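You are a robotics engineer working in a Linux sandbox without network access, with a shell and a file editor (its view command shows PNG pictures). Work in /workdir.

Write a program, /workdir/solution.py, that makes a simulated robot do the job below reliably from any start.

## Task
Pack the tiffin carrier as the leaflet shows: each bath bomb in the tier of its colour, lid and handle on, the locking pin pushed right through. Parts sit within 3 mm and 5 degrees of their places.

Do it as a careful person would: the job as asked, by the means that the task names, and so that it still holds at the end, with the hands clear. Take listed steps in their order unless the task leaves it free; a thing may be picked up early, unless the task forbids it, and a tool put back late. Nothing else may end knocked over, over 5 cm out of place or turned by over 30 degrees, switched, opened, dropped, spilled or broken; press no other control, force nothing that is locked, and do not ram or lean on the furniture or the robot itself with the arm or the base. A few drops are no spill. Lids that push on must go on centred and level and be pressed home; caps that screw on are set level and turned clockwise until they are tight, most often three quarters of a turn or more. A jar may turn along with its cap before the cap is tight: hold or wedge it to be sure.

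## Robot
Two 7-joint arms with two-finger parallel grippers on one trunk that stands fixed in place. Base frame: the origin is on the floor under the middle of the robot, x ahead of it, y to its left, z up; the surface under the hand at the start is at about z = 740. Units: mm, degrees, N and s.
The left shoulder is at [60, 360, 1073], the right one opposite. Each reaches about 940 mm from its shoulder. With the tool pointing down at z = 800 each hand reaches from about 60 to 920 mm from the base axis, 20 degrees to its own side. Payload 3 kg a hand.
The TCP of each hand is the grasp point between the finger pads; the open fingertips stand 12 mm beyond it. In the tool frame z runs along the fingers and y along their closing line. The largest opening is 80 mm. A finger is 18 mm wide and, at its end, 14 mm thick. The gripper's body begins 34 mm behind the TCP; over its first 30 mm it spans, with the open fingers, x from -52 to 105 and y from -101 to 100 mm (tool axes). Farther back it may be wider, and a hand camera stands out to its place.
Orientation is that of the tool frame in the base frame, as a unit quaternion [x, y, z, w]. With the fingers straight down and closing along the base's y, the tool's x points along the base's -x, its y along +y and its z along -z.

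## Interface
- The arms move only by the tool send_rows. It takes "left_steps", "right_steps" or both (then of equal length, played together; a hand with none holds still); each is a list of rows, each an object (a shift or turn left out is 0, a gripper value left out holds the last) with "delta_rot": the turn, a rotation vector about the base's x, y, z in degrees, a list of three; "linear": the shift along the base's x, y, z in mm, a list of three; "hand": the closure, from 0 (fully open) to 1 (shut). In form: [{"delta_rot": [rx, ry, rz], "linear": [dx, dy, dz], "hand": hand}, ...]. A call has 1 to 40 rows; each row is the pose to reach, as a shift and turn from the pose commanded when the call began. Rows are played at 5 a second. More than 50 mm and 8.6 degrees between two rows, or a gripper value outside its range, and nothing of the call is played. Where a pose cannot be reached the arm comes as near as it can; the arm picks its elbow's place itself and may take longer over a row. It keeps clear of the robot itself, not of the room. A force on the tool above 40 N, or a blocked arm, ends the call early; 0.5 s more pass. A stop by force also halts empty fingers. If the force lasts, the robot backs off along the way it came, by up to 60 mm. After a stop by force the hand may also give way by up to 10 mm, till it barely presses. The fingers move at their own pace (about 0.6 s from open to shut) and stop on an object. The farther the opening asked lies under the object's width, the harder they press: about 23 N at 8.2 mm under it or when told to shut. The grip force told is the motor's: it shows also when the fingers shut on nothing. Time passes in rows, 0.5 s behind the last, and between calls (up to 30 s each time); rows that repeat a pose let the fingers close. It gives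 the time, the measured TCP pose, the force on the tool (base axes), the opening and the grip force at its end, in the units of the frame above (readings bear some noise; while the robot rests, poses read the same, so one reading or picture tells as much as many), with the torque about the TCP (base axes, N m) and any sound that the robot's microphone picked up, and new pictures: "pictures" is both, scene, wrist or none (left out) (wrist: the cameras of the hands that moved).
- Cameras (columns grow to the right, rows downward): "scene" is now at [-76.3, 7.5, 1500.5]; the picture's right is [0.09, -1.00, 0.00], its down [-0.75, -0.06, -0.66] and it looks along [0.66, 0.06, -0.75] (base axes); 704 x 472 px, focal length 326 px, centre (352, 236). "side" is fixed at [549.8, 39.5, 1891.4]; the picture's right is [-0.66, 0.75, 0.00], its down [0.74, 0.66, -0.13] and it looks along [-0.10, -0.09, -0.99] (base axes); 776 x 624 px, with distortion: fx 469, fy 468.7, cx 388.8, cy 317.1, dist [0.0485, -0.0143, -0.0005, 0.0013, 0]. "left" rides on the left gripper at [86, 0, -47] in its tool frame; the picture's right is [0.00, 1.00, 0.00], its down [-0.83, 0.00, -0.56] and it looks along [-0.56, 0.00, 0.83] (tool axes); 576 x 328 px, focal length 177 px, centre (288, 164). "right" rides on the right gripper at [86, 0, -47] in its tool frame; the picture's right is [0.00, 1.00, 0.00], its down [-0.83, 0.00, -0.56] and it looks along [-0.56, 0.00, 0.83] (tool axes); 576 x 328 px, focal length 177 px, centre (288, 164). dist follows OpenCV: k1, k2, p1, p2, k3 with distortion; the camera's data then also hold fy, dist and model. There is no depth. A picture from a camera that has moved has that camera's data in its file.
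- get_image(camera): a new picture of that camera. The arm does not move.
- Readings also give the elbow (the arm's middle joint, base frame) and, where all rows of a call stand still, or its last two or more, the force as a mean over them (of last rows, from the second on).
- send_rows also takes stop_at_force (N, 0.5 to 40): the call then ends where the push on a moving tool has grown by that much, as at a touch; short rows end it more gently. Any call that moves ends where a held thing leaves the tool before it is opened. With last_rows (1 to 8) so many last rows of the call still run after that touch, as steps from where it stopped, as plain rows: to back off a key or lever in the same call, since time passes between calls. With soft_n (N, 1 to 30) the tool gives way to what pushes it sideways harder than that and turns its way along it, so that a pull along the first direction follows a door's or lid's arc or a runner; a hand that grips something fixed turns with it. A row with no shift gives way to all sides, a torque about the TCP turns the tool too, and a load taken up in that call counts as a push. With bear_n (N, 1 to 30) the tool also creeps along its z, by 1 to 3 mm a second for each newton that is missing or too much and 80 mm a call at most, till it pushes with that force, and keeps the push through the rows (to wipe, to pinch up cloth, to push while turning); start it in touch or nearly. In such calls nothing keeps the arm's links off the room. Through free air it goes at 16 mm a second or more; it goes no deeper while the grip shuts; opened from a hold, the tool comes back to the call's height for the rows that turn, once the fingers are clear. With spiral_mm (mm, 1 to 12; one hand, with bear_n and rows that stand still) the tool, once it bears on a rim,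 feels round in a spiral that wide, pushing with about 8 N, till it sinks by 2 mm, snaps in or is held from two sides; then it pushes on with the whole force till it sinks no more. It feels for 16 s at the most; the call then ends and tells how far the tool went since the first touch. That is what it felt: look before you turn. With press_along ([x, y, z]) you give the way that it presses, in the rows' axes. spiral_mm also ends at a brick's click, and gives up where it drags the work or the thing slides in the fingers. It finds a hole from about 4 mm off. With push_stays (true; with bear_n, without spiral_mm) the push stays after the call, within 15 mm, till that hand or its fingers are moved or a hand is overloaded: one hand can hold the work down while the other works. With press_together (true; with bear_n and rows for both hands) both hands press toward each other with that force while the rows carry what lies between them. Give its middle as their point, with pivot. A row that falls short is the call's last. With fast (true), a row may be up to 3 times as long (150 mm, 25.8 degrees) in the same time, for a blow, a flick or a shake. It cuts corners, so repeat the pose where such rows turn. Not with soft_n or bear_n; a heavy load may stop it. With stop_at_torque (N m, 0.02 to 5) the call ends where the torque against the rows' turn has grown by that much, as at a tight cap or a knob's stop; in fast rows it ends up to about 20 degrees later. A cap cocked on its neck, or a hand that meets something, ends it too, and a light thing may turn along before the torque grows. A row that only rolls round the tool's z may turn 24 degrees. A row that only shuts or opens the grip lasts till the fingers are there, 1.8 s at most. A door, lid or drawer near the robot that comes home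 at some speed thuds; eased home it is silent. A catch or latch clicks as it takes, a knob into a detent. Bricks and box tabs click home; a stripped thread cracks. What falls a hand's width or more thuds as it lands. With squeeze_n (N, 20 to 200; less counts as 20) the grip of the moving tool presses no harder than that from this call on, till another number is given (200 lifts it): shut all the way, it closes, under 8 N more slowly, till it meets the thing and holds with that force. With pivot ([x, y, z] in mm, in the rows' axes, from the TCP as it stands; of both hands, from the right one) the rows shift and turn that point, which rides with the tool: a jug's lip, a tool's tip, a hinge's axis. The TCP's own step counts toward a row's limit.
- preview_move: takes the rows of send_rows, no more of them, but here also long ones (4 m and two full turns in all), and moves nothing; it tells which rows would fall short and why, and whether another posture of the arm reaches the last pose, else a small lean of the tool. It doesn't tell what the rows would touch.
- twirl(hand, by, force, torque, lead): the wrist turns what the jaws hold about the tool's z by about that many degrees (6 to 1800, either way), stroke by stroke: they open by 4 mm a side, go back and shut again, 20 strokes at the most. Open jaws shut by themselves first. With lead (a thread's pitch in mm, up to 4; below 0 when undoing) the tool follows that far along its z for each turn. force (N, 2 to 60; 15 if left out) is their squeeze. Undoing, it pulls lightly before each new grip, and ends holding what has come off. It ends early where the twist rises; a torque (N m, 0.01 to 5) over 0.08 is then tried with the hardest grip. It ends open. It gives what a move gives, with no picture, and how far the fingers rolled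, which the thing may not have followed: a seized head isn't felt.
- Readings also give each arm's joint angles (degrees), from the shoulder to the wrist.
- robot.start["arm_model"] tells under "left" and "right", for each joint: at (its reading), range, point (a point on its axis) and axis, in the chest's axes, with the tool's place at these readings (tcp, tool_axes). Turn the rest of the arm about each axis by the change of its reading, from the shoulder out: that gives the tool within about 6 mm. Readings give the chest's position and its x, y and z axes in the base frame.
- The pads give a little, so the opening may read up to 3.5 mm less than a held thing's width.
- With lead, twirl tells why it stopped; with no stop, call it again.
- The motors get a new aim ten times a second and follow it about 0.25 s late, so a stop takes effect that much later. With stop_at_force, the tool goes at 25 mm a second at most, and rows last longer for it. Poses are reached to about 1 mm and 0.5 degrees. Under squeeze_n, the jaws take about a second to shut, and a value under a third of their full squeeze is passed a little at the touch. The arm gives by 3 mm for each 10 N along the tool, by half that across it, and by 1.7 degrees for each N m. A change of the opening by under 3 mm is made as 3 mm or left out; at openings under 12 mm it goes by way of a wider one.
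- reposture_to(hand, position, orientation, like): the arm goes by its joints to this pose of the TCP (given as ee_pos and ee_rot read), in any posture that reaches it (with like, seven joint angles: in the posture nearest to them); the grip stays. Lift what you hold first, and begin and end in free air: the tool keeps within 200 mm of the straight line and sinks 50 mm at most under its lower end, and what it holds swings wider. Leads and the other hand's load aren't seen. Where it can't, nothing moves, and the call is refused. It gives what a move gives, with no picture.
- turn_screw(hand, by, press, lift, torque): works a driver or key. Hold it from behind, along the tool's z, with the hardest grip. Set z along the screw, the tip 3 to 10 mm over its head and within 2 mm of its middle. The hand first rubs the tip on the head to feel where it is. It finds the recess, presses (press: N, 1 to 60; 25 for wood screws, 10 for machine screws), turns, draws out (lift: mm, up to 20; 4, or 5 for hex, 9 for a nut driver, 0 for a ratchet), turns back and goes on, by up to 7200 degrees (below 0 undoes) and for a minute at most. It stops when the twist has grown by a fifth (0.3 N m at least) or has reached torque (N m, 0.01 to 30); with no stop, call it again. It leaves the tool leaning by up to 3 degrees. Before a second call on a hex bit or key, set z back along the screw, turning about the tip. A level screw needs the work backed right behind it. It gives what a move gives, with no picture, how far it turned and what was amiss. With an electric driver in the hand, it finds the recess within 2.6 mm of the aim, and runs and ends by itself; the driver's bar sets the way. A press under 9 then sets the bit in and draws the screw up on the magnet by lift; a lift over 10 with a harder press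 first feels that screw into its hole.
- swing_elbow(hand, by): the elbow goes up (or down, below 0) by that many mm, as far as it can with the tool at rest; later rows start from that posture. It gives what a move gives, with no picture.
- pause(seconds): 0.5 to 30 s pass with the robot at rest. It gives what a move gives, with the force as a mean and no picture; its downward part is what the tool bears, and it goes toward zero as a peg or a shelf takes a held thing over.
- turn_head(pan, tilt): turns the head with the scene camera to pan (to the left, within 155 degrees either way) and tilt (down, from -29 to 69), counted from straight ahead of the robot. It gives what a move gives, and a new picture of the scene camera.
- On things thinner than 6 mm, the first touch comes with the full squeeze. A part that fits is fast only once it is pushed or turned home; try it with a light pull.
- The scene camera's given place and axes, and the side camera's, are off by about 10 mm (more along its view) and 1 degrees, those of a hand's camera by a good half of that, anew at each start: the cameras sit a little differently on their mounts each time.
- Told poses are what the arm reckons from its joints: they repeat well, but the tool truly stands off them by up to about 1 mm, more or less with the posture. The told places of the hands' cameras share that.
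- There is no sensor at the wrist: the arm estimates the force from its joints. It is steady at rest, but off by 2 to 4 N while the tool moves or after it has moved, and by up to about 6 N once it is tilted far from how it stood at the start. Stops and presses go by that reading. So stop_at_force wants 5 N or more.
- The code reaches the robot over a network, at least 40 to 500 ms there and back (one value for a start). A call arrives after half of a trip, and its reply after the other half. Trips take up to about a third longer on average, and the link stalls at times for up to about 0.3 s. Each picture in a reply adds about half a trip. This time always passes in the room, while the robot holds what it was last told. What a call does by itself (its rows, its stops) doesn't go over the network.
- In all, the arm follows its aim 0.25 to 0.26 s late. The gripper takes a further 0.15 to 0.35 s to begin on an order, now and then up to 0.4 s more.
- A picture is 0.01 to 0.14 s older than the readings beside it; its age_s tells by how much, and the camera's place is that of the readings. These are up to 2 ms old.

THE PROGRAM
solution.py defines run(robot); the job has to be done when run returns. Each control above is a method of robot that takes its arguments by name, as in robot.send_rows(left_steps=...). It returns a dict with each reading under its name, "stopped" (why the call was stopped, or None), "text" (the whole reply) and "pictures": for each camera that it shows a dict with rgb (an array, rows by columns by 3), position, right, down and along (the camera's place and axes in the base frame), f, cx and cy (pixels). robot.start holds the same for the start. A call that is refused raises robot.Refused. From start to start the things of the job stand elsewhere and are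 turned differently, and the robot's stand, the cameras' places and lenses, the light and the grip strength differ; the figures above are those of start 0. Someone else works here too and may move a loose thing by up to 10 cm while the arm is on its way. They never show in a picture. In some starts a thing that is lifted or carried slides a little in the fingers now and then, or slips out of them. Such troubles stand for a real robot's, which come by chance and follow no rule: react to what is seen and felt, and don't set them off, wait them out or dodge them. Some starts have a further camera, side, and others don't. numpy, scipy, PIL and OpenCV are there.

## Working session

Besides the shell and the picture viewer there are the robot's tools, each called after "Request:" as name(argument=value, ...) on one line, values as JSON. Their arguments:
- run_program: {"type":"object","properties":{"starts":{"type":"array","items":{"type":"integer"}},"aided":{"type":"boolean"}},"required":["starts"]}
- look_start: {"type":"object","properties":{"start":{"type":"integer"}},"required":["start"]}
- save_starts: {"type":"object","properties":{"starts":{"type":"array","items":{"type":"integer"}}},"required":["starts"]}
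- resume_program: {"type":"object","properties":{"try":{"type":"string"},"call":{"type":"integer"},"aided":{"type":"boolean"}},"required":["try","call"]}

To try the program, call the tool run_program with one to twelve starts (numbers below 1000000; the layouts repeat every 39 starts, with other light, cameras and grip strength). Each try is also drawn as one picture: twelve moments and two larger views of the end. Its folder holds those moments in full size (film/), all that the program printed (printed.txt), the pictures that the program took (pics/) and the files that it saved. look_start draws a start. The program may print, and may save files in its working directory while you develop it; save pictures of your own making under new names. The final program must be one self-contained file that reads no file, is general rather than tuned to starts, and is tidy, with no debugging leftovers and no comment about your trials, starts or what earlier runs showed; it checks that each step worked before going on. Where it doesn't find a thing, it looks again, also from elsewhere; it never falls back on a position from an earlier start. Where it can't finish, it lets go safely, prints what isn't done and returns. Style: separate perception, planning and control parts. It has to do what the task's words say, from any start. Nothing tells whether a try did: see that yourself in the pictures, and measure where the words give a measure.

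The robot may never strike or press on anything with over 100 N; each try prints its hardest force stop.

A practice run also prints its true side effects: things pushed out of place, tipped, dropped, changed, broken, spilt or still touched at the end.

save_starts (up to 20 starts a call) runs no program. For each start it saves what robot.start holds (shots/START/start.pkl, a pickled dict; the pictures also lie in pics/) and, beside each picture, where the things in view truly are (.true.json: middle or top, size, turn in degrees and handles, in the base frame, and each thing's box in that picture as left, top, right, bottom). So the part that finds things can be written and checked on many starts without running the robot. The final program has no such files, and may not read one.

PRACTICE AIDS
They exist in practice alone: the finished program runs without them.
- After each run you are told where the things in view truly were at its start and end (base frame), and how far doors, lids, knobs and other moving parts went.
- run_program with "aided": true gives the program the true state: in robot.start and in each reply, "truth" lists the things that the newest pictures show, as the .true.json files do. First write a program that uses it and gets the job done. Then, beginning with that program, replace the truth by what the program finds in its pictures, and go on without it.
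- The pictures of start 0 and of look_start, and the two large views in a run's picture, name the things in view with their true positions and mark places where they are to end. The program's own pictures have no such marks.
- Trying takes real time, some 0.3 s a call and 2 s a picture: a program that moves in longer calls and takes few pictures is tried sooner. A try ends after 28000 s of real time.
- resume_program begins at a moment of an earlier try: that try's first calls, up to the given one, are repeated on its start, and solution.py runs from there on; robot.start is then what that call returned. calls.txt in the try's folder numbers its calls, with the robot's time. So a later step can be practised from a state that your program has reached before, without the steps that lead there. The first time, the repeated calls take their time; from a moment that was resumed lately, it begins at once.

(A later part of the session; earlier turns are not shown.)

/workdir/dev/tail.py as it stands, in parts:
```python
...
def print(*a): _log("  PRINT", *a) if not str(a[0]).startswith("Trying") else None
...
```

```bash
cd /workdir && cat src/d_kinematics.py src/f_control.py
```

```text
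# ======================================================================================
# Planning
# ======================================================================================

class Kinematics:
    """One arm's geometry. Of the postures that reach a pose it takes the one with the least twist in the arm."""

    TWISTS = np.array([0, 0, 2, 0, 1, 0]) * 1e-3
    COLUMN, MOVING, FOREARM, HAND = slice(0, 6), slice(6, None), slice(13, 20), slice(20, None)  # of the spheres

    def __init__(self, model, chest):
        self.readings, self.ranges = np.array(model["at"]), np.array(model["range"])
        self.points, self.axes = carry(chest, model["point"]), unit(model["axis"]) @ chest[:3, :3].T
        self.tool = chest @ pose(model["tcp"], Rotation.from_matrix(np.transpose(model["tool_axes"])).as_matrix())
        # Short of the stops, of a stretched elbow and of a flipped wrist. Close to its shoulder the arm gains
        # a little beyond the elbow's stop by swinging the elbow out.
        self.usable = np.clip(self.ranges + ((0, 0), (0, 0), (0, 0), (0, 5), (0, 0), (10, 0), (10, -10)),
                              np.array([-130, -80, -70, 38, -100, -90, -360])[:, None],
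                              np.array([130, 85, 70, 180, 100, 150, 360])[:, None])
        self.doubtful = []  # poses of which the real arm fell short

    def forward(self, joints):
        """For each row of joint angles: the tool's pose, and each joint's place and axis."""
        turn, offset = np.tile(np.eye(3), (len(joints), 1, 1)), np.zeros((len(joints), 3))
        points, axes = [], []
        for point, axis, change in zip(self.points, self.axes, (joints - self.readings).T):
            points.append(turn @ point + offset)
            axes.append(turn @ axis)
            turn = turn @ Rotation.from_rotvec(np.outer(change, axis), degrees=True).as_matrix()
            offset = points[-1] - turn @ point
        frames = np.tile(np.eye(4), (len(joints), 1, 1))
        frames[:, :3, :3], frames[:, :3, 3] = turn, offset
        return frames @ self.tool, np.stack(points, 1), np.stack(axes, 1)

    def solve(self, targets):
        """The joint angles for each tool pose, and the strain: 0 at ease, rising near a limit, infinite beyond."""
        targets = np.array(targets)
        joints = np.tile([0.0, 15, 0, 105, 0, 60, 0], (len(targets), 1))
        joints[:, 0] = bearing((targets[:, :3, 3] - self.points[0]).T) * self.axes[0, 2]
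        for _ in range(20):
            tools, points, axes = self.forward(joints)
            error = np.hstack([targets[:, :3, 3] - tools[:, :3, 3], 200 * (targets[:, :3, 2] - tools[:, :3, 2])])
            slopes = np.radians(np.dstack([np.cross(axes, tools[:, None, :3, 3] - points),
                                           200 * np.cross(axes, tools[:, None, :3, 2])]))[:, :6]
            stiffness = slopes @ slopes.transpose(0, 2, 1) + np.diag(self.TWISTS + 1e-3)
            step = np.linalg.solve(stiffness, slopes @ error[..., None] - (self.TWISTS * joints[:, :6])[..., None])[..., 0]
            joints[:, :6] += step / np.maximum(1, np.abs(step).max(1, keepdims=True) / 20)
        have, want = tools[:, :3, 0], targets[:, :3, 0]
        roll = np.degrees(np.arctan2((np.cross(have, want) * axes[:, 6]).sum(1), (have * want).sum(1)))
        joints[:, 6] = wrap(roll - self.ranges[6].mean()) + self.ranges[6].mean()
        margins = np.minimum(joints - self.usable[:, 0], self.usable[:, 1] - joints)
        strain = np.clip(1 - margins / (30, 25, 40, 22, 50, 20, 35), 0, 1) ** 2 @ (4, 4, 4, 12, 4, 4, 4)
        for doubt in self.doubtful:
            strain += 20 * (norm((targets - doubt)[:, :3] * (100, 100, 100, 1), axis=(1, 2)) < 25)
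        return joints, np.where((norm(error, axis=1) < 1) & (margins > 0).all(1), strain, np.inf)

    def elbow_height(self, joints):
        return self.forward(joints[None])[1][0, 3, 2]

    def spheres(self, joints):
        """Balls around the column, the upper arm, the forearm, the wrist and the hand, as centres and radii."""
        tools, points, axes = self.forward(np.atleast_2d(joints))
        shoulder, elbow, wrist = points[:, 0], points[:, 3], points[:, 4]
        centres = [shoulder - Z * drop for drop in (280, 190, 100)]
        centres += [shoulder + axes[:, 1] * side for side in (-60, 0, 60)]
        centres += [shoulder + (elbow - shoulder) * t for t in (0.33, 0.66)]
        centres += [elbow + axes[:, 3] * side for side in (-30, 0, 30)]
        # Toward the wrist the forearm swings out to the robot's middle.
        forearm = [(0.2, 0, 72), (0.4, 25, 68), (0.6, 70, 50), (0.8, 82, 48), (1, 80, 54), (1, 25, 58), (1, -25, 56)]
        inward = axes[:, 5] * -np.sign(self.points[0, 1])
        centres += [elbow + (wrist - elbow) * t + inward * side for t, side, _ in forearm]
        centres += [(wrist + tools[:, :3] @ (0, 0, -220, 1)) / 2 + inward * side for side in (20, -20)]
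        hand = [(0, 0, -255, 55), (0, 0, -195, 55), (0, 0, -130, 55), (0, -65, -130, 42), (0, 0, -65, 55),
                (0, 72, -65, 46), (0, -72, -65, 46), (88, 0, -66, 30), (0, 28, -10, 34), (0, -28, -10, 34)]
        centres += [tools[:, :3] @ (*ball[:3], 1) for ball in hand]
        return np.stack(centres, 1), np.array([85] * 11 + [ball[2] for ball in forearm] + [58] * 2 + [ball[3] for ball in hand])


def leg(start, end, step=35.0, winding=0, via=()):
    """Poses along the straight way, or by way of some points. With winding it turns the long way round the vertical."""
    *_, z, w = Rotation.from_matrix(end[:3, :3] @ start[:3, :3].T).as_quat()
    yaw = wrap(np.degrees(2 * np.arctan2(z, w)))
    yaw -= 360 * winding * np.sign(yaw)
    lean, corners = difference(spin(Z, -yaw) @ end, start)[3:], np.array([start[:3, 3], *via, end[:3, 3]])
    marks = np.cumsum(np.r_[0, norm(np.diff(corners, axis=0), axis=1)])
    count = int(max(marks[-1] / step, (abs(yaw) + norm(lean)) / 8)) + 1
    t = np.arange(1, count + 1) / count
    turns = Rotation.from_rotvec(np.outer(t, Z * yaw), degrees=True) * Rotation.from_rotvec(np.outer(t, lean), degrees=True)
    positions = np.column_stack([np.interp(t * marks[-1], marks, axis) for axis in corners.T])
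    return [pose(position, turn @ start[:3, :3]) for position, turn in zip(positions, turns.as_matrix())]


# ======================================================================================
# Control
# ======================================================================================

class Trouble(Exception):
    """A step didn't go as planned."""


class Rig:
    """The robot's arms, grippers and hand cameras."""

    def __init__(self, robot):
        self.robot, self.reading, self.arm_model = robot, robot.start, robot.start["arm_model"]
        self.aims = self.tools  # the commanded poses, from which rows are counted
        self.eyes = {hand: Eye() for hand in HANDS}

    @property
    def tools(self):
        return {hand: pose(self.reading[f"{hand}_ee_pos"], Rotation.from_quat(self.reading[f"{hand}_ee_rot"]).as_matrix())
                for hand in HANDS}

    @property
    def openings(self):
        return {hand: self.reading[f"{hand}_grip_width"] for hand in HANDS}

    def joints(self, hand):
        return np.array(self.reading[f"{hand}_joint angles"])

    def miss(self, hand, target):
        """How far the tool is from a pose, in mm and in degrees."""
        return norm(difference(target, self.tools[hand]).reshape(2, 3), axis=1)

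    def holds(self, hand, width):
        """Whether the fingers press on something of about that width."""
        return self.reading[f"{hand}_grasp_force"] > 3 and abs(self.openings[hand] - width) < max(2.5, 0.4 * width)

    def send(self, hand, rows, **options):
        try:
            self.reading = self.robot.send_rows(**{f"{hand}_steps": rows}, **options)
        except self.robot.Refused as refusal:
            raise Trouble(f"a move was refused: {refusal}") from refusal
        if self.reading["stopped"]:
            self.aims[hand] = self.tools[hand]

    def view(self, hand):
        picture = self.robot.get_image(camera=hand)["pictures"][hand]
        return View(picture, self.eyes[hand], hand, self.tools, self.openings)

    def follow(self, hand, poses, **options):
        """Plays the poses. Gives False if the move was stopped or fell short."""
        steps = [difference(target, self.aims[hand]) for target in leg(self.aims[hand], poses[0]) + poses[1:] + poses[-1:]]
        self.send(hand, [{"linear": step[:3].tolist(), "delta_rot": step[3:].tolist()} for step in steps], **options)
        arrived = not self.reading["stopped"] and (self.miss(hand, poses[-1]) <= (8, 3)).all()
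        self.aims[hand] = poses[-1] if arrived else self.tools[hand]
        return arrived

    def slide(self, hand, target, guard=None):
        """Goes straight to a pose; with a guard slowly, and no farther than to a touch of that force."""
        options = {} if guard is None else {"stop_at_force": guard}
        step = 20 if guard is None else max(5, self.miss(hand, target)[0] / 19)
        return self.follow(hand, leg(self.aims[hand], target, step), **options)

    def trim(self, hand, target, tolerance=(0.8, 0.5)):
        """In free air, takes out what is left between the tool and a pose close by."""
        for _ in range(3):
            if (self.miss(hand, target) <= tolerance).all():
                break
            self.aims[hand] = self.tools[hand]
            self.slide(hand, target)

    def grip(self, hand, opening):
        """Drives the fingers to an opening, or against what is between them. Gives the opening reached."""
        self.send(hand, [{"hand": 1 - opening / 80}] * 7)
        return self.openings[hand]

    def release(self, hand, widening):
        """Opens the fingers by so much. If they stall, they are shut and opened anew."""
        width = self.openings[hand]
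        for extra in (0, 0, 0.5, 1, 4):
            if self.grip(hand, width + widening + extra) > width + 0.65 * widening:
                return
            self.grip(hand, 0)
        raise Trouble(f"the {hand} hand doesn't open")

    def rearrange(self, control, hand, **arguments):
        """Changes the arm's posture by one of the robot's own controls, if it can."""
        with suppress(self.robot.Refused):
            self.reading = control(hand=hand, **arguments)
            self.aims[hand] = self.tools[hand]

    def raise_elbow(self, hand, height):
        self.rearrange(self.robot.swing_elbow, hand, by=float(height))

    def reposture(self, hand, joints):
        """Brings the arm into the posture nearest to these joint angles, and the tool back to where it is."""
        tool = self.tools[hand]
        self.rearrange(self.robot.reposture_to, hand, position=tool[:3, 3].tolist(), like=joints.tolist(),
                       orientation=Rotation.from_matrix(tool[:3, :3]).as_quat().tolist())
```

```bash
cd /workdir && cat src/e_planning.py
```

```text
Step = namedtuple("Step", "part target ways free tolerance press drop", defaults=(1.0, 0.0))
Step.__doc__ = """A part goes to its seat on a target (None: the table) along one of the ways, each a list of stops in the
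target's frame. At the first stops it is still free, and is aligned within the tolerance; from there it goes straight
on, guided by the target, and is pressed so many mm beyond the last stop, or let go there to drop so many mm."""
SEATED = (2.7, 3.5)  # mm and degrees
LIFT = 35  # how far a part is first raised
RISES = (0, 20, 45, 90, 150, 220, 300)  # by which a route may run higher than its ends
ELBOW_PLAY = 15  # the arm picks its elbow's place itself, so its wrist may stand that far from where it is planned


def ways_along(part, *paths):
    return [[stop @ twin for stop in path] for path in paths for twin in part.twins]


def leaflet_steps(scene):
    """The job's steps in their order."""
    def stacking(part, level):
        # A part enters between the uprights from the side, with its lugs over their tops, and then goes down.
        seat, entry = FRAME_RIM - TIER_FOOT + level * (TIER_RIM - TIER_FOOT), UPRIGHT_TOP - LUG_BOTTOM + 5
        sinking = [shift(z=height) for height in (entry, entry - 15, seat)]
        paths = [[shift(0, side * 70, entry + 25)] + sinking for side in (1, -1)]
        return Step(part, scene.frame, ways_along(part, *paths), 2, 1.5)

    steps = []
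    for level, (bomb, tier) in enumerate(zip(scene.bombs, scene.tiers)):
        drop = BOMB_GRIP / 2  # deeper in the tier the fingers would have no room to open
        lowering = [shift(z=height) for height in (TIER_RIM + 20, TIER_FLOOR + drop)]
        steps += [Step(bomb, tier, ways_along(bomb, lowering), 1, 1.2, 0, drop), stacking(tier, level)]
    capping = [shift(z=height) for height in (UPRIGHT_TOP + 15, UPRIGHT_TOP + 3, UPRIGHT_TOP - 8, HANDLE_SEAT)]
    depths = (-18, -3, 14, 45, 80, SHAFT)
    threading = [[end @ shift(depth - SHAFT - SOCKET_FACE, 0, UPRIGHT_HOLE) for depth in depths] for end in TWOFOLD]
    return steps + [stacking(scene.lid, len(scene.tiers)),
                    Step(scene.handle, scene.frame, ways_along(scene.handle, capping), 2, 1.0),
                    Step(scene.pin, scene.frame, ways_along(scene.pin, *threading), 1, 0.8)]


def offset(part, placed, wanted):
    """How far a part is from a pose, in mm at its farthest corner."""
    return norm(carry(placed, part.corners) - carry(wanted, part.corners), axis=1).max()


def seated(step):
    """Whether the step's part lies on its target, on its seat."""
    if step.part.parent is not step.target:
        return False
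    misses = np.array([difference(step.part.pose @ shift(z=step.drop), way[-1]) for way in step.ways])
    if len(step.part.twins) > 2:  # a turn about its own axis makes no odds
        axis = difference(step.part.twins[1], step.part.twins[0])[3:]
        misses[:, 3:] = np.cross(misses[:, 3:], unit(axis))
    return (norm(misses.reshape(-1, 2, 3), axis=2) < SEATED).all(1).any()


def parking(hand):
    return from_above((400, 430 if hand == "left" else -430, 1330))


def survey_poses(hand):
    side = 1 if hand == "left" else -1
    spots = ((400, 330, 0), (520, 400, -70), (620, 200, -170), (540, 80, -90), (440, 40, 10), (520, 130, 80))
    return [from_above((x, side * y, TABLE + 320), side * yaw) for x, y, yaw in spots]


def facing(point, yaw, tilt, distance):
    """The tool's pose from which its camera looks at a point, along that bearing."""
    tool = from_above((0, 0, 0), yaw, tilt)
    return pose(point - carry(tool @ CAMERA, Z * distance)) @ tool


def other(hand):
    return HANDS[hand == "left"]


def backed_off(tool, distance=55):
    return tool @ shift(z=-distance)


def label(tool):
    return (tool.round(2) + 0.0).tobytes()


class Room:
    """A snapshot of all that one arm has to keep clear of."""

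    def __init__(self, kinematics, points, other_arm):
        self.kinematics, self.points = kinematics, points
        centres, radii = other_arm
        self.other_centres, self.other_radii = centres.reshape(-1, 3), np.tile(radii, len(centres))
        self.tall_points = points[points[:, 2] > TABLE + 60][::3]
        self.postures, self.ratings = {}, {}

    def gap(self, solids, frames, enough=30.0, least=-np.inf):
        """The smallest distance to the table or a thing, up to enough. It ends early once that falls under least."""
        corners, result = np.vstack([solid.corners for solid in solids]), enough
        for frame in frames:
            outline = carry(frame, corners)
            result = min(result, outline[:, 2].min() - TABLE)
            near = ((self.points > outline.min(0) - enough) & (self.points < outline.max(0) + enough)).all(1)
            local = carry(inv(frame), self.points[near])
            for solid in solids:
                close = local[norm(local - solid.centre, axis=1) < solid.radius + result]
                result = solid.distance(close).min(initial=result)
            if result < least:
                break
        return result

    def link_gap(self, joints):
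        """The smallest distance of the links to the other arm and to tall things, and of the hand to its column."""
        arm = self.kinematics
        centres, radii = arm.spheres(joints)

        def gap(links, others, other_radii):
            return (norm(centres[:, links, None] - others, axis=-1) - radii[links, None] - other_radii).min(initial=np.inf)

        return min(gap(arm.MOVING, self.other_centres, self.other_radii), gap(arm.FOREARM, self.tall_points, ELBOW_PLAY),
                   gap(arm.HAND, centres[:, None, arm.COLUMN], radii[arm.COLUMN]))

    def crowding(self, tool, joints, opening):
        """A cost for how little room the hand and the arm have at a pose; infinite if they touch anything."""
        key = label(tool), opening
        if key not in self.ratings:
            gaps = np.array([self.gap(fingers(opening), [tool]), self.gap(PALM, [tool]) - 3, self.link_gap(joints) - 5])
            self.ratings[key] = np.inf if gaps.min() <= 0 else np.clip(1 - gaps / (8, 20, 30), 0, 1) ** 2 @ (3, 5, 3)
        return self.ratings[key]

    def best(self, options):
        """Rates options of (handicap, tool poses, openings). Gives the cheapest one's index and its cost."""
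        labels = [[label(tool) for tool in tools] for _, tools, _ in options]
        unsolved = {key: tool for keys, option in zip(labels, options) for key, tool in zip(keys, option[1])
                    if key not in self.postures}
        if unsolved:
            self.postures.update(zip(unsolved, np.column_stack(self.kinematics.solve(list(unsolved.values())))))
        postures = [np.array([self.postures[key] for key in keys]) for keys in labels]
        floors = [option[0] + rows[:, 7].max() + rows[:, 7].mean() + np.ptp(rows[:, 6]) / 180
                  for option, rows in zip(options, postures)]
        choice, cost = None, np.inf
        for index in np.argsort(floors):
            if floors[index] >= cost:
                break
            worst = 0.0
            for tool, joints, opening in zip(options[index][1], postures[index][:, :7], options[index][2]):
                worst = max(worst, self.crowding(tool, joints, opening))
                if floors[index] + worst >= cost:
                    break
            else:
                choice, cost = index, floors[index] + worst
        return choice, cost

    def reachable(self, poses):
        joints, strain = self.kinematics.solve(poses)
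        return np.isfinite(strain).all() and np.abs(np.diff(joints, axis=0)).max(initial=0) < 40 and self.link_gap(joints) > 0

    def route(self, start, end, solids, courses):
        """Legs that lead straight up, across and straight down, at the least cost in effort and closeness to things.

        A course is an effort, the two rises and the points on the way across. Gives None if all are barred."""
        lowest = min(0.0, self.gap(solids, [start]) - 1, self.gap(solids, [end]) - 1)

        @lru_cache(None)
        def vertical(at_end, rise):
            foot = end if at_end else start
            poses = leg(foot, shift(z=rise) @ foot)
            return not rise or (self.gap(solids, poses, 1, lowest) >= lowest and self.reachable(poses))

        best, cost = None, np.inf
        for (effort, up, down, via), winding in itertools.product(sorted(courses), (0, 1)):
            effort += 50 * winding
            if effort < cost and vertical(False, up) and vertical(True, down):
                top_start, top_end = shift(z=up) @ start, shift(z=down) @ end
                across = leg(top_start, top_end, 25 if via else 35, winding, via)
                least = max(5, 30 - 5.8 * (cost - effort) ** (1 / 6))
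                gap = self.gap(solids, [top_end, top_start] + across, 30, least)
                if gap > least and self.reachable([top_start] + across):
                    best = [leg(start, top_start)] * bool(up) + [across] + [leg(top_end, end)] * bool(down)
                    cost = effort + ((30 - gap) / 5.8) ** 6
        return best


class Planner:
    """Chooses viewpoints and routes from the robot's readings and the scene as it is believed to be."""

    def __init__(self, rig, scene):
        self.rig, self.scene = rig, scene
        chest = pose(rig.reading["chest position"], np.transpose(rig.reading["chest axes"]))
        self.kinematics = {hand: Kinematics(rig.arm_model[hand], chest) for hand in HANDS}

    def posture(self, hand, tool):
        return self.kinematics[hand].solve([tool])[0][0]

    def twist(self, hand):
        """By how many degrees the arm has drifted from the posture that is planned with, and by how many mm its elbow sank."""
        arm, joints, planned = self.kinematics[hand], self.rig.joints(hand), self.posture(hand, self.rig.tools[hand])
        return np.abs(planned - joints).max(), arm.elbow_height(planned) - arm.elbow_height(joints)

    def obstacles(self, without):
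        """Points on all things but those that the given thing or hand carries."""
        clouds = [carry(thing.placed(self.rig.tools), thing.cloud) for thing in self.scene.known() if without not in thing.lineage]
        return np.vstack([np.zeros((0, 3))] + clouds)

    def room(self, hand, without=None, parked=True):
        """What the hand has to keep clear of, with the other arm parked or where it is."""
        mate = other(hand)
        joints = self.posture(mate, parking(mate)) if parked else self.rig.joints(mate)
        return Room(self.kinematics[hand], self.obstacles(without or hand), self.kinematics[mate].spheres(joints))

    def route(self, hand, end):
        """The legs that take the hand to a pose. A load is carried low, and so rather round the frame than over it."""
        start, solids, load = self.rig.tools[hand], hand_solids(self.rig.openings[hand]), self.scene.held()
        courses, floor = [(up, down, ()) for up, down in itertools.product(RISES, repeat=2)], np.inf
        if load and load.parent == hand:
            solids = solids + [Solid("load", carry(load.pose, load.corners))]
            floor = TABLE + start[2, 3] - carry(start @ load.pose, load.corners)[:, 2].min()
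            ring = [(self.scene.frame.pose @ spin(Z, yaw) @ shift(radius))[:2, 3]
                    for yaw in range(0, 360, 30) for radius in (170, 260)]
            courses += [(up, down, ((*spot, start[2, 3] + up),))
                        for up, down, spot in itertools.product(RISES[:3], RISES[:3], ring)]

        def effort(up, down, via):
            corners = np.array([start[:3, 3], start[:3, 3] + Z * up, *via, end[:3, 3] + Z * down, end[:3, 3]])
            falls = (np.maximum(corners[:, 2] - floor, 0) / 100) ** 2
            return norm(np.diff(corners, axis=0), axis=1) @ (0.3 + (falls[1:] + falls[:-1]) / 2) + up / 10 + down / 10

        return self.room(hand, parked=False).route(start, end, solids, [(effort(*course), *course) for course in courses])

    def goal(self, step, stop):
        """Where the part is at a stop, in the base frame."""
        return stop if step.target is None else step.target.placed(self.rig.tools) @ stop

    def way_out(self, step):
        """The shift that draws the part straight back from its target, to some way behind its last free stop."""
        placed = step.part.placed(self.rig.tools)
        way = min(step.ways, key=lambda way: offset(step.part, placed, self.goal(step, way[-1])))
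        free, seat = (self.goal(step, way[index])[:3, 3] for index in (step.free - 1, -1))
        return unit(free - seat) * max(0, (free - placed[:3, 3]) @ unit(free - seat) + 11)

    def taking(self, step, failed):
        """What to take next for the step, with which hand and how. If the step's target stands badly, it is that."""
        for part in (step.part, step.target):
            handling = Handling(self, step, part)
            for aim in handling.aims() if part.grasps else ():
                choice = handling.grasp_for(aim, failed)
                if choice:
                    return part, *choice
        return None

    def putting(self, step, grasp):
        """Where to put the part in hand for the step, or with no step just anywhere, and along which way."""
        handling = Handling(self, step, self.scene.held())
        for aim in handling.aims() if step else handling.lay_bys():
            way = handling.way_for(aim, grasp)
            if way:
                return aim, way
        return None

    def viewpoints(self, hands, point, yaws, tilts, distances):
        """Yields hands and poses that look at a point along about these bearings. Earlier values are preferred."""
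        for hand in hands:
            room = self.room(hand)
            for yaw in yaws:
                choices = itertools.product(*map(enumerate, ((0, 30, -30, 60, -60), tilts, distances)))
                options = [(i / 2 + j + 1.5 * k, [facing(point, yaw + turn, tilt, distance)], [80])
                           for (i, turn), (j, tilt), (k, distance) in choices]
                index = room.best(options)[0]
                if index is not None:
                    yield hand, options[index][1][0]

    def close_ups(self, hand):
        """Yields poses for pictures from close by: of two plain parts, each from two sides."""
        scene, handy = self.scene, (500, 200 if hand == "left" else -200, TABLE)
        points = [carry(part.pose, Z * 20) for part in (*scene.tiers, scene.lid, scene.bombs[0]) if part.known]
        for point in sorted(points, key=lambda point: norm(point - handy))[:2]:
            yield from self.viewpoints([hand], point, (-70, 70), (0, 15), (125, 150, 200))

    def side_views(self, hand, placed):
        """Yields poses from which to look at a part's long sides, slantwise from above."""
        yaws = [bearing(placed[:, 0]) + turn for turn in (70, -70, 140, -140)]
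        yield from itertools.islice(self.viewpoints([hand], placed[:3, 3], yaws, (10, 25, 0), (170, 210, 260)), 3)

    def watch_post(self, step, way):
        """A pose from which the other hand sees the held part across the plane of the pads; None if there is none."""
        part, hand = step.part, step.part.parent
        first, last = (self.goal(step, stop) for stop in (way[0], way[-1]))
        centres, radii = self.kinematics[hand].spheres(self.rig.joints(hand))
        swept = np.vstack([centres + share * (last - first)[:3, 3] for share in (0, 0.5, 1)])
        room, options = Room(self.kinematics[other(hand)], self.obstacles(part), (swept, radii)), []
        for yaw, tilt, distance in itertools.product(range(0, 360, 20), (0, 15, 30), (170, 220, 280)):
            tool = facing(carry(first, X * 90), yaw, tilt, distance)
            across = abs((tool @ CAMERA)[:3, 2] @ self.rig.tools[hand][:3, 1])
            if across > 0.35:
                options.append((distance / across / 40, [tool], [round(self.rig.openings[other(hand)])]))
        index = room.best(options)[0]
        return None if index is None else options[index][1][0]

    def lookouts(self, point):
        """Yields hands and poses from which to seek a thing: around the point if there is one, then over all the table.

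        While a hand holds something, only that hand looks."""
        load = self.scene.held()
        hands = [load.parent] if load else HANDS if point is None or point[1] > 0 else HANDS[::-1]
        if point is not None:
            yield from self.viewpoints(hands, point, (0, 100, -100), (0,), (240, 300, 380))
        for hand in hands:
            for tool in survey_poses(hand):
                yield hand, tool


class Handling:
    """Weighs how a part can be taken and put down for a step: on its seat, or first on a lay-by on the table."""

    def __init__(self, planner, step, part):
        self.planner, self.step, self.part = planner, step, part
        self.rooms = {hand: planner.room(hand, part) for hand in HANDS}

    def placing(self, aim, way, grip, grasp):
        """The tool's poses and openings that take the part, held so, along a way and let go of it."""
        tools = [self.planner.goal(aim, stop) @ grip for stop in way]
        widths = [round(grasp.width)] * len(tools) + [round(grasp.width + grasp.release)] * 2
        return tools + [tools[-1], backed_off(tools[-1])], widths

    def grasp_for(self, aim, failed=()):
        """The hand and the grasp with which the part is best taken for the aim; None if there is none."""
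        placed, options, grasps = self.part.placed(self.planner.rig.tools), [], []
        for grasp in grasps_in_tier(self.part) if self.part.parent in self.planner.scene.tiers else self.part.grasps:
            tool = placed @ grasp.tool
            if tool[2, 2] < -0.4 and min(carry(tool, solid.corners)[:, 2].min() for solid in hand_solids(grasp.opening)) > TABLE:
                taking = [tool, backed_off(tool), shift(z=LIFT) @ tool]
                handicap = grasp.cost + 5 * sum(tried is grasp for tried in failed)
                for way in aim.ways:
                    tools, openings = self.placing(aim, way, grasp.tool, grasp)
                    options.append((handicap, taking + tools, [round(grasp.opening)] * 3 + openings))
                    grasps.append(grasp)
        choices = {hand: room.best(options) for hand, room in self.rooms.items()}
        hand = min(HANDS, key=lambda hand: choices[hand][1])
        return None if choices[hand][0] is None else (hand, grasps[choices[hand][0]])

    def way_for(self, aim, grasp):
        """The best way for the part as it now sits in the hand; None if there is none."""
        hand, options = self.part.parent, []
        for way in aim.ways:
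            tools, openings = self.placing(aim, way, inv(self.part.pose), grasp)
            turn = norm(difference(tools[0], self.planner.rig.tools[hand])[3:])
            options.append((turn / 180, tools, [max(0, opening - 5) for opening in openings]))
        index = self.rooms[hand].best(options)[0]
        return None if index is None else aim.ways[index]

    def lay_bys(self):
        """Yields aims that set the part down on free spots of the table, those between the two arms first."""
        part, spots = self.part, np.mgrid[340:700:20, -300:301:20].reshape(2, -1).T
        middle = (part.corners.min(0) + part.corners.max(0)) / 2
        room = KDTree(self.planner.obstacles(part)[::5, :2]).query(spots)[0] - norm(part.corners - middle, axis=1).max()
        costs = np.where(room > 20, norm((spots - (480, 0)) / (2, 1), axis=1) - 3 * np.minimum(room, 70), np.inf)
        yaws = range(0, 1 if part.twins is ROUND else 180 if part.twins is TWOFOLD else 360, 45)
        drops = (0, 10) if part is self.planner.scene.pin else (0,)  # the fingers may reach below the pin
        for _ in range(8):
            if np.isinf(costs.min()):
                return
            spot = spots[costs.argmin()]
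            costs[norm(spots - spot, axis=1) < 70] = np.inf
            for drop, stance, yaw in itertools.product(drops, part.stances, yaws):
                turned = spin(Z, yaw) @ stance
                placed = shift(*(spot - carry(turned, middle)[:2]), TABLE + drop) @ turned
                yield Step(part, None, ways_along(part, [shift(z=LIFT) @ placed, placed]), 1, 3, 0, drop)

    def serves(self, lay_by):
        """Whether the step could be done with the part, which may be the step's target, on that lay-by."""
        step, part, before = self.step, self.part, (self.part.parent, self.part.pose)
        part.parent, part.pose = None, shift(z=-lay_by.drop) @ lay_by.ways[0][-1]
        handling = self if part is step.part else Handling(self.planner, step, step.part)
        choice = handling.grasp_for(step)
        part.parent, part.pose = before
        return choice is not None

    def aims(self):
        if self.part is self.step.part:
            yield self.step
        yield from filter(self.serves, self.lay_bys())
```

```bash
cd /workdir && grep -h "bomb@" runs/0[23]*/log.txt | sed -E 's/  +/ /g; s/\[ /[/g; s/ \]/]/g' | grep -o "slip \[[^]]*\]" | python -c "
import sys,re,numpy as np
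a=[list(map(float,re.findall(r'-?\d+\.?\d*',l))) for l in sys.stdin]
a=np.array([x for x in a if len(x)==6]); print(len(a))
m=np.abs(a[:,:3]).max(1)>2
print(a[m])
"; cat dev/tail.py
```

```text
252
[[  0.5  -0.6   5.5  -0.1   1.5  -0. ]
 [  0.3  -0.9   6.   -1.8   2.   -0. ]
 [  0.2  -0.9   5.6  -1.8   4.1  -0.1]
 [  1.1  -0.6   3.8   0.1   0.3   0. ]
 [  1.3  -0.2   3.8  -0.    1.3  -0. ]
 [  1.3  -0.2   3.8  -0.    1.3  -0. ]
 [  0.9  -0.7   4.9  -0.7   3.5  -0.2]
 [  0.5  -0.4   5.3  -0.2   3.8  -0.2]
 [  0.6  -0.4   5.1  -0.8   4.9  -0.2]
 [ 11.3  -1.    3.   -0.6 -17.   -4.5]
 [ -5.7  -0.1  11.    0.3  -1.9   0. ]
 [ -7.4  -0.2  11.5  -0.   -2.1  -0.1]
 [ -7.5  -0.3  11.6   0.5  -3.1   0. ]
 [ -0.7  -0.4   4.4   0.1  -3.2  -0. ]]


# ---------------- development instrumentation ----------------
import time as _time, traceback as _tb, pickle as _pk, base64 as _b64, functools as _ft
np.set_printoptions(suppress=True, linewidth=200, precision=1)
_LOG = open("log.txt", "w"); _N = {"calls": 0, "pics": 0}; _P = []; _VIEWS = []
def _log(*a): _print(f"[{_N['calls']}]", *a, file=_LOG, flush=True)
class _Count:
    def __init__(s, r): s._r = r; s.start = r.start; s.Refused = r.Refused
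    def __getattr__(s, n):
        f = getattr(s._r, n)
        def g(**k):
            _N["calls"] += 1; out = f(**k)
            if n == "get_image": _N["pics"] += 1
            if out.get("stopped"): _log("  STOPPED", n, out["stopped"][:90])
            if out.get("truth"): _N["truth"] = out["truth"]
            m = [l for l in out.get("text", "").splitlines() if "sound" in l.lower() or "heard" in l.lower()]
            if m: _log("  SOUND", m)
            return out
        return g
def _wrap(cls, name, before=None, after=None):
    f = getattr(cls, name)
    @_ft.wraps(f)
    def g(self, *a, **k):
        if before: before(self, *a, **k)
        t = _time.process_time(); r = f(self, *a, **k)
        if after: after(self, r, _time.process_time() - t, *a, **k)
        return r
    setattr(cls, name, g)
def _rel(t):
    p = _P[0]
    if t.parent in HANDS: return f"{t}@{t.parent} slip {difference(t.pose @ p.grasp.tool, np.eye(4))}"
    return f"{t}@{t.parent} {t.pose[:3,3]} yaw {bearing(t.pose[:,0]):.1f} tilt {angle_between(t.pose[:3,2],Z):.1f}"
def _state(p):
    return dict(things={t.name: (str(t.parent), t.pose) for t in p.scene.things}, eyes={h: (e.correction, e.table_hues) for h, e in p.rig.eyes.items()},
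                grasp=p.grasp and tuple(p.grasp), model=p.rig.arm_model, calls=_N["calls"], chest=(p.rig.reading["chest position"], p.rig.reading["chest axes"]))
def _save(p): _pk.dump(_state(p), open(f"state{_N['calls']}.pkl", "wb"))
def _restore(p, st):
    by = {t.name: t for t in p.scene.things}; by.update({"None": None, "left": "left", "right": "right"})
    for n, (par, po) in st["things"].items(): by[n].parent, by[n].pose, by[n].gripped = by[par], po, po
    for h, (c, hu) in st["eyes"].items(): p.rig.eyes[h].correction, p.rig.eyes[h].table_hues = c, hu
    p.grasp = st["grasp"] and Grasp(*st["grasp"]); _N["calls"] = st["calls"]
def _truths():
    t = _N.get("truth") or []
    if isinstance(t, dict): t = t.get("things", list(t.values()))
    return {x["name"].replace("tiffin ", ""): x for x in t}
def _err(t):
    x = _truths().get(t.name)
    if not x or not t.known: return ""
    P = _P[0].placed(t); c = carry(P, (t.corners.min(0) + t.corners.max(0)) / 2)
    return f" ERR {c - x['centre']}" + ("" if t.twins is ROUND else f" {wrap(bearing(P[:, 0]) - x['yaw'], 180):.1f}") + (f" T{x['tilt']}" if x["tilt"] else "")
_LAST = {}
def _view_after(s, v, t, hand):
    v.index = _N["pics"]; _VIEWS.append(dict(index=v.index, hand=hand, tools=dict(v.tools), openings=v.openings, calls=_N["calls"], before=_state(_P[0]), truth=_truths()))
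    by = {x.name: x for x in _P[0].scene.things}
    for n, x in _truths().items():
        th = by.get(n); now = np.array([*x["centre"], x["yaw"], x["tilt"]])
        if th is None or th.holder is not None or th.parent is not None: _LAST.pop(n, None); continue
        if n in _LAST and (norm(now[:3] - _LAST[n][:3]) > 4 or abs(wrap(now[3] - _LAST[n][3])) > 4):
            _log("  TRUEMOVE", n, _LAST[n], "->", now, "tool", v.tools[hand][:3, 3]); _N.setdefault("moves", []).append(f"{_N['calls']}:{n}:{norm(now[:3] - _LAST[n][:3]):.0f}")
        _LAST[n] = now
def _measure_after(s, r, t, views, x):
    _log("    pic", [v.index for v in views], f"{_rel(x)} sup %.2f/%d" % s.scene.support(views, x) + _err(x))
    for v in views: _VIEWS[v.index - 1]["after"] = _state(s)
def _slide_after(s, r, t, hand, target, guard=None):
    if guard: _log("    slide", r, "miss", difference(target, s.tools[hand]), "F", np.array(s.reading[hand + "_contact_force"]))
def _note(s, r, t, views, x, *a, **k): _VIEWS[(views[-1] if isinstance(views, list) else views).index - 1]["after"] = _state(_P[0])
_wrap(Rig, "view", after=_view_after)
_wrap(Rig, "slide", after=_slide_after)
_wrap(Rig, "grip", after=lambda s, r, t, h, o: _log("    grip", h, round(o, 1), "->", r, s.reading[h + "_grasp_force"]))
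_wrap(Rig, "reposture", after=lambda s, r, t, h, j: _log("    reposture", h, s.joints(h)))
_wrap(Packer, "measure", after=_measure_after)
_wrap(Packer, "go", after=lambda s, r, t, h, tool: _log("  go" if r else "  NOROUTE", h, tool[:3, 3].round(), f"{t:.1f}s", s.rig.miss(h, tool), s.rig.joints(h).round().astype(int), "dq", np.abs(s.rig.joints(h) - s.planner.posture(h, tool)).max().round()))
_wrap(Packer, "advance", before=lambda s, st: (_save(s), _pk.dump(_VIEWS, open("views.pkl", "wb")), _log("ADVANCE", st.part, st.part.parent, list(s.astray))), after=lambda s, r, t, st: _log(f"  cpu {t:.0f}s", *([seated(st), _err(st.part)] if st.part.parent is st.target else [])))
_wrap(Packer, "align", before=lambda s, st, stop, *a: _log("  align", stop[:3, 3]), after=lambda s, r, t, st, stop, *a: _log("    left", difference(s.planner.goal(st, stop), s.placed(st.part))))
_wrap(Packer, "compare", after=lambda s, r, t, st, drag=None: st.target and (np.ndim(drag) or st.part is s.scene.pin) and _log("    at", (inv(s.placed(st.target)) @ s.placed(st.part))[:3, 3], _err(st.target), *([_rel(st.part), _err(st.part)] if st.part is s.scene.pin else [])))
_wrap(Packer, "lose", before=lambda s, t, *a: _log("  LOSE", t, _truths().get(t.name)))
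_wrap(Scene, "find_in_hand", after=lambda s, r, t, v, p: _log("    FIND_IN_HAND", p, r))
_wrap(Scene, "find", after=lambda s, r, t, v, x, *a, **k: _N.get("surveyed") and _log("    FIND", [w.index for w in v], x, r, _err(x)))
_wrap(Scene, "find_in_tier", after=lambda s, r, t, v, x, tier: (_note(s, r, t, v, x), _log("    in_tier", v.index, tier, r, x.pose[:2, 3], _err(x))))
_wrap(Scene, "track", after=lambda s, r, t, v, x, *a: isinstance(x.parent, Thing) and (_note(s, r, t, v, x), _log("    track", [w.index for w in v], _rel(x), "sup %.2f/%d" % s.support(v, x), _err(x))))
_wrap(Packer, "survey", after=lambda s, r, t: (_N.update(surveyed=1), _log(f"survey {t:.0f}s", *[difference(e.correction, np.eye(4)) for e in s.rig.eyes.values()], *["\n   " + _rel(x) for x in s.scene.known()])))
_init = Trouble.__init__
def _ti(s, *a): _init(s, *a); _log("  TROUBLE", *a); _N.setdefault("troubles", []).append(f"{_N['calls']}:{a[0].replace('the ','').replace('bath ','')[:44]}")
Trouble.__init__ = _ti
import builtins; _print = builtins.print
def print(*a): _log("  PRINT", *a) if not str(a[0]).startswith("Trying") else None
def run(robot):
    st = _pk.loads(_b64.b64decode(RESUME)) if RESUME else None
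    r = _Count(robot)
    if st: r.start = dict(robot.start, arm_model=st["model"])
    if st and "left_ee_pos" not in r.start: r.start.update(robot.pause(seconds=0.5))
    p = Packer(r); _P.append(p)
    if st: _restore(p, st); p.survey = lambda: None; _N["surveyed"] = 1
    try:
        try: (experiment if "experiment" in globals() else Packer.work)(p)
        except Trouble: pass
        p.finish()
    except Exception: _log(_tb.format_exc()); _print("EXC", _tb.format_exc().splitlines()[-1][:150])
    _pk.dump(_VIEWS, open("views.pkl", "wb")); _save(p)
    _print("calls", _N["calls"], "pics", _N["pics"], "undone", [s.part for s in p.steps if not seated(s)][:3], "troubles", _N.get("troubles", [])[:8], "moves", _N.get("moves", [])[:5])
_wrap(Planner, "route", after=lambda s, r, t, h, e: r and _log("    route", h, s.rig.tools[h][:3, 3].round(), *[l[-1][:3, 3].round() for l in r], [len(l) for l in r], f"{t:.0f}s"))
_wrap(Rig, "raise_elbow", after=lambda s, r, t, h, by: _log("    elbow", h, round(by), np.array(_P[0].planner.twist(h)), s.joints(h).round().astype(int)))
```

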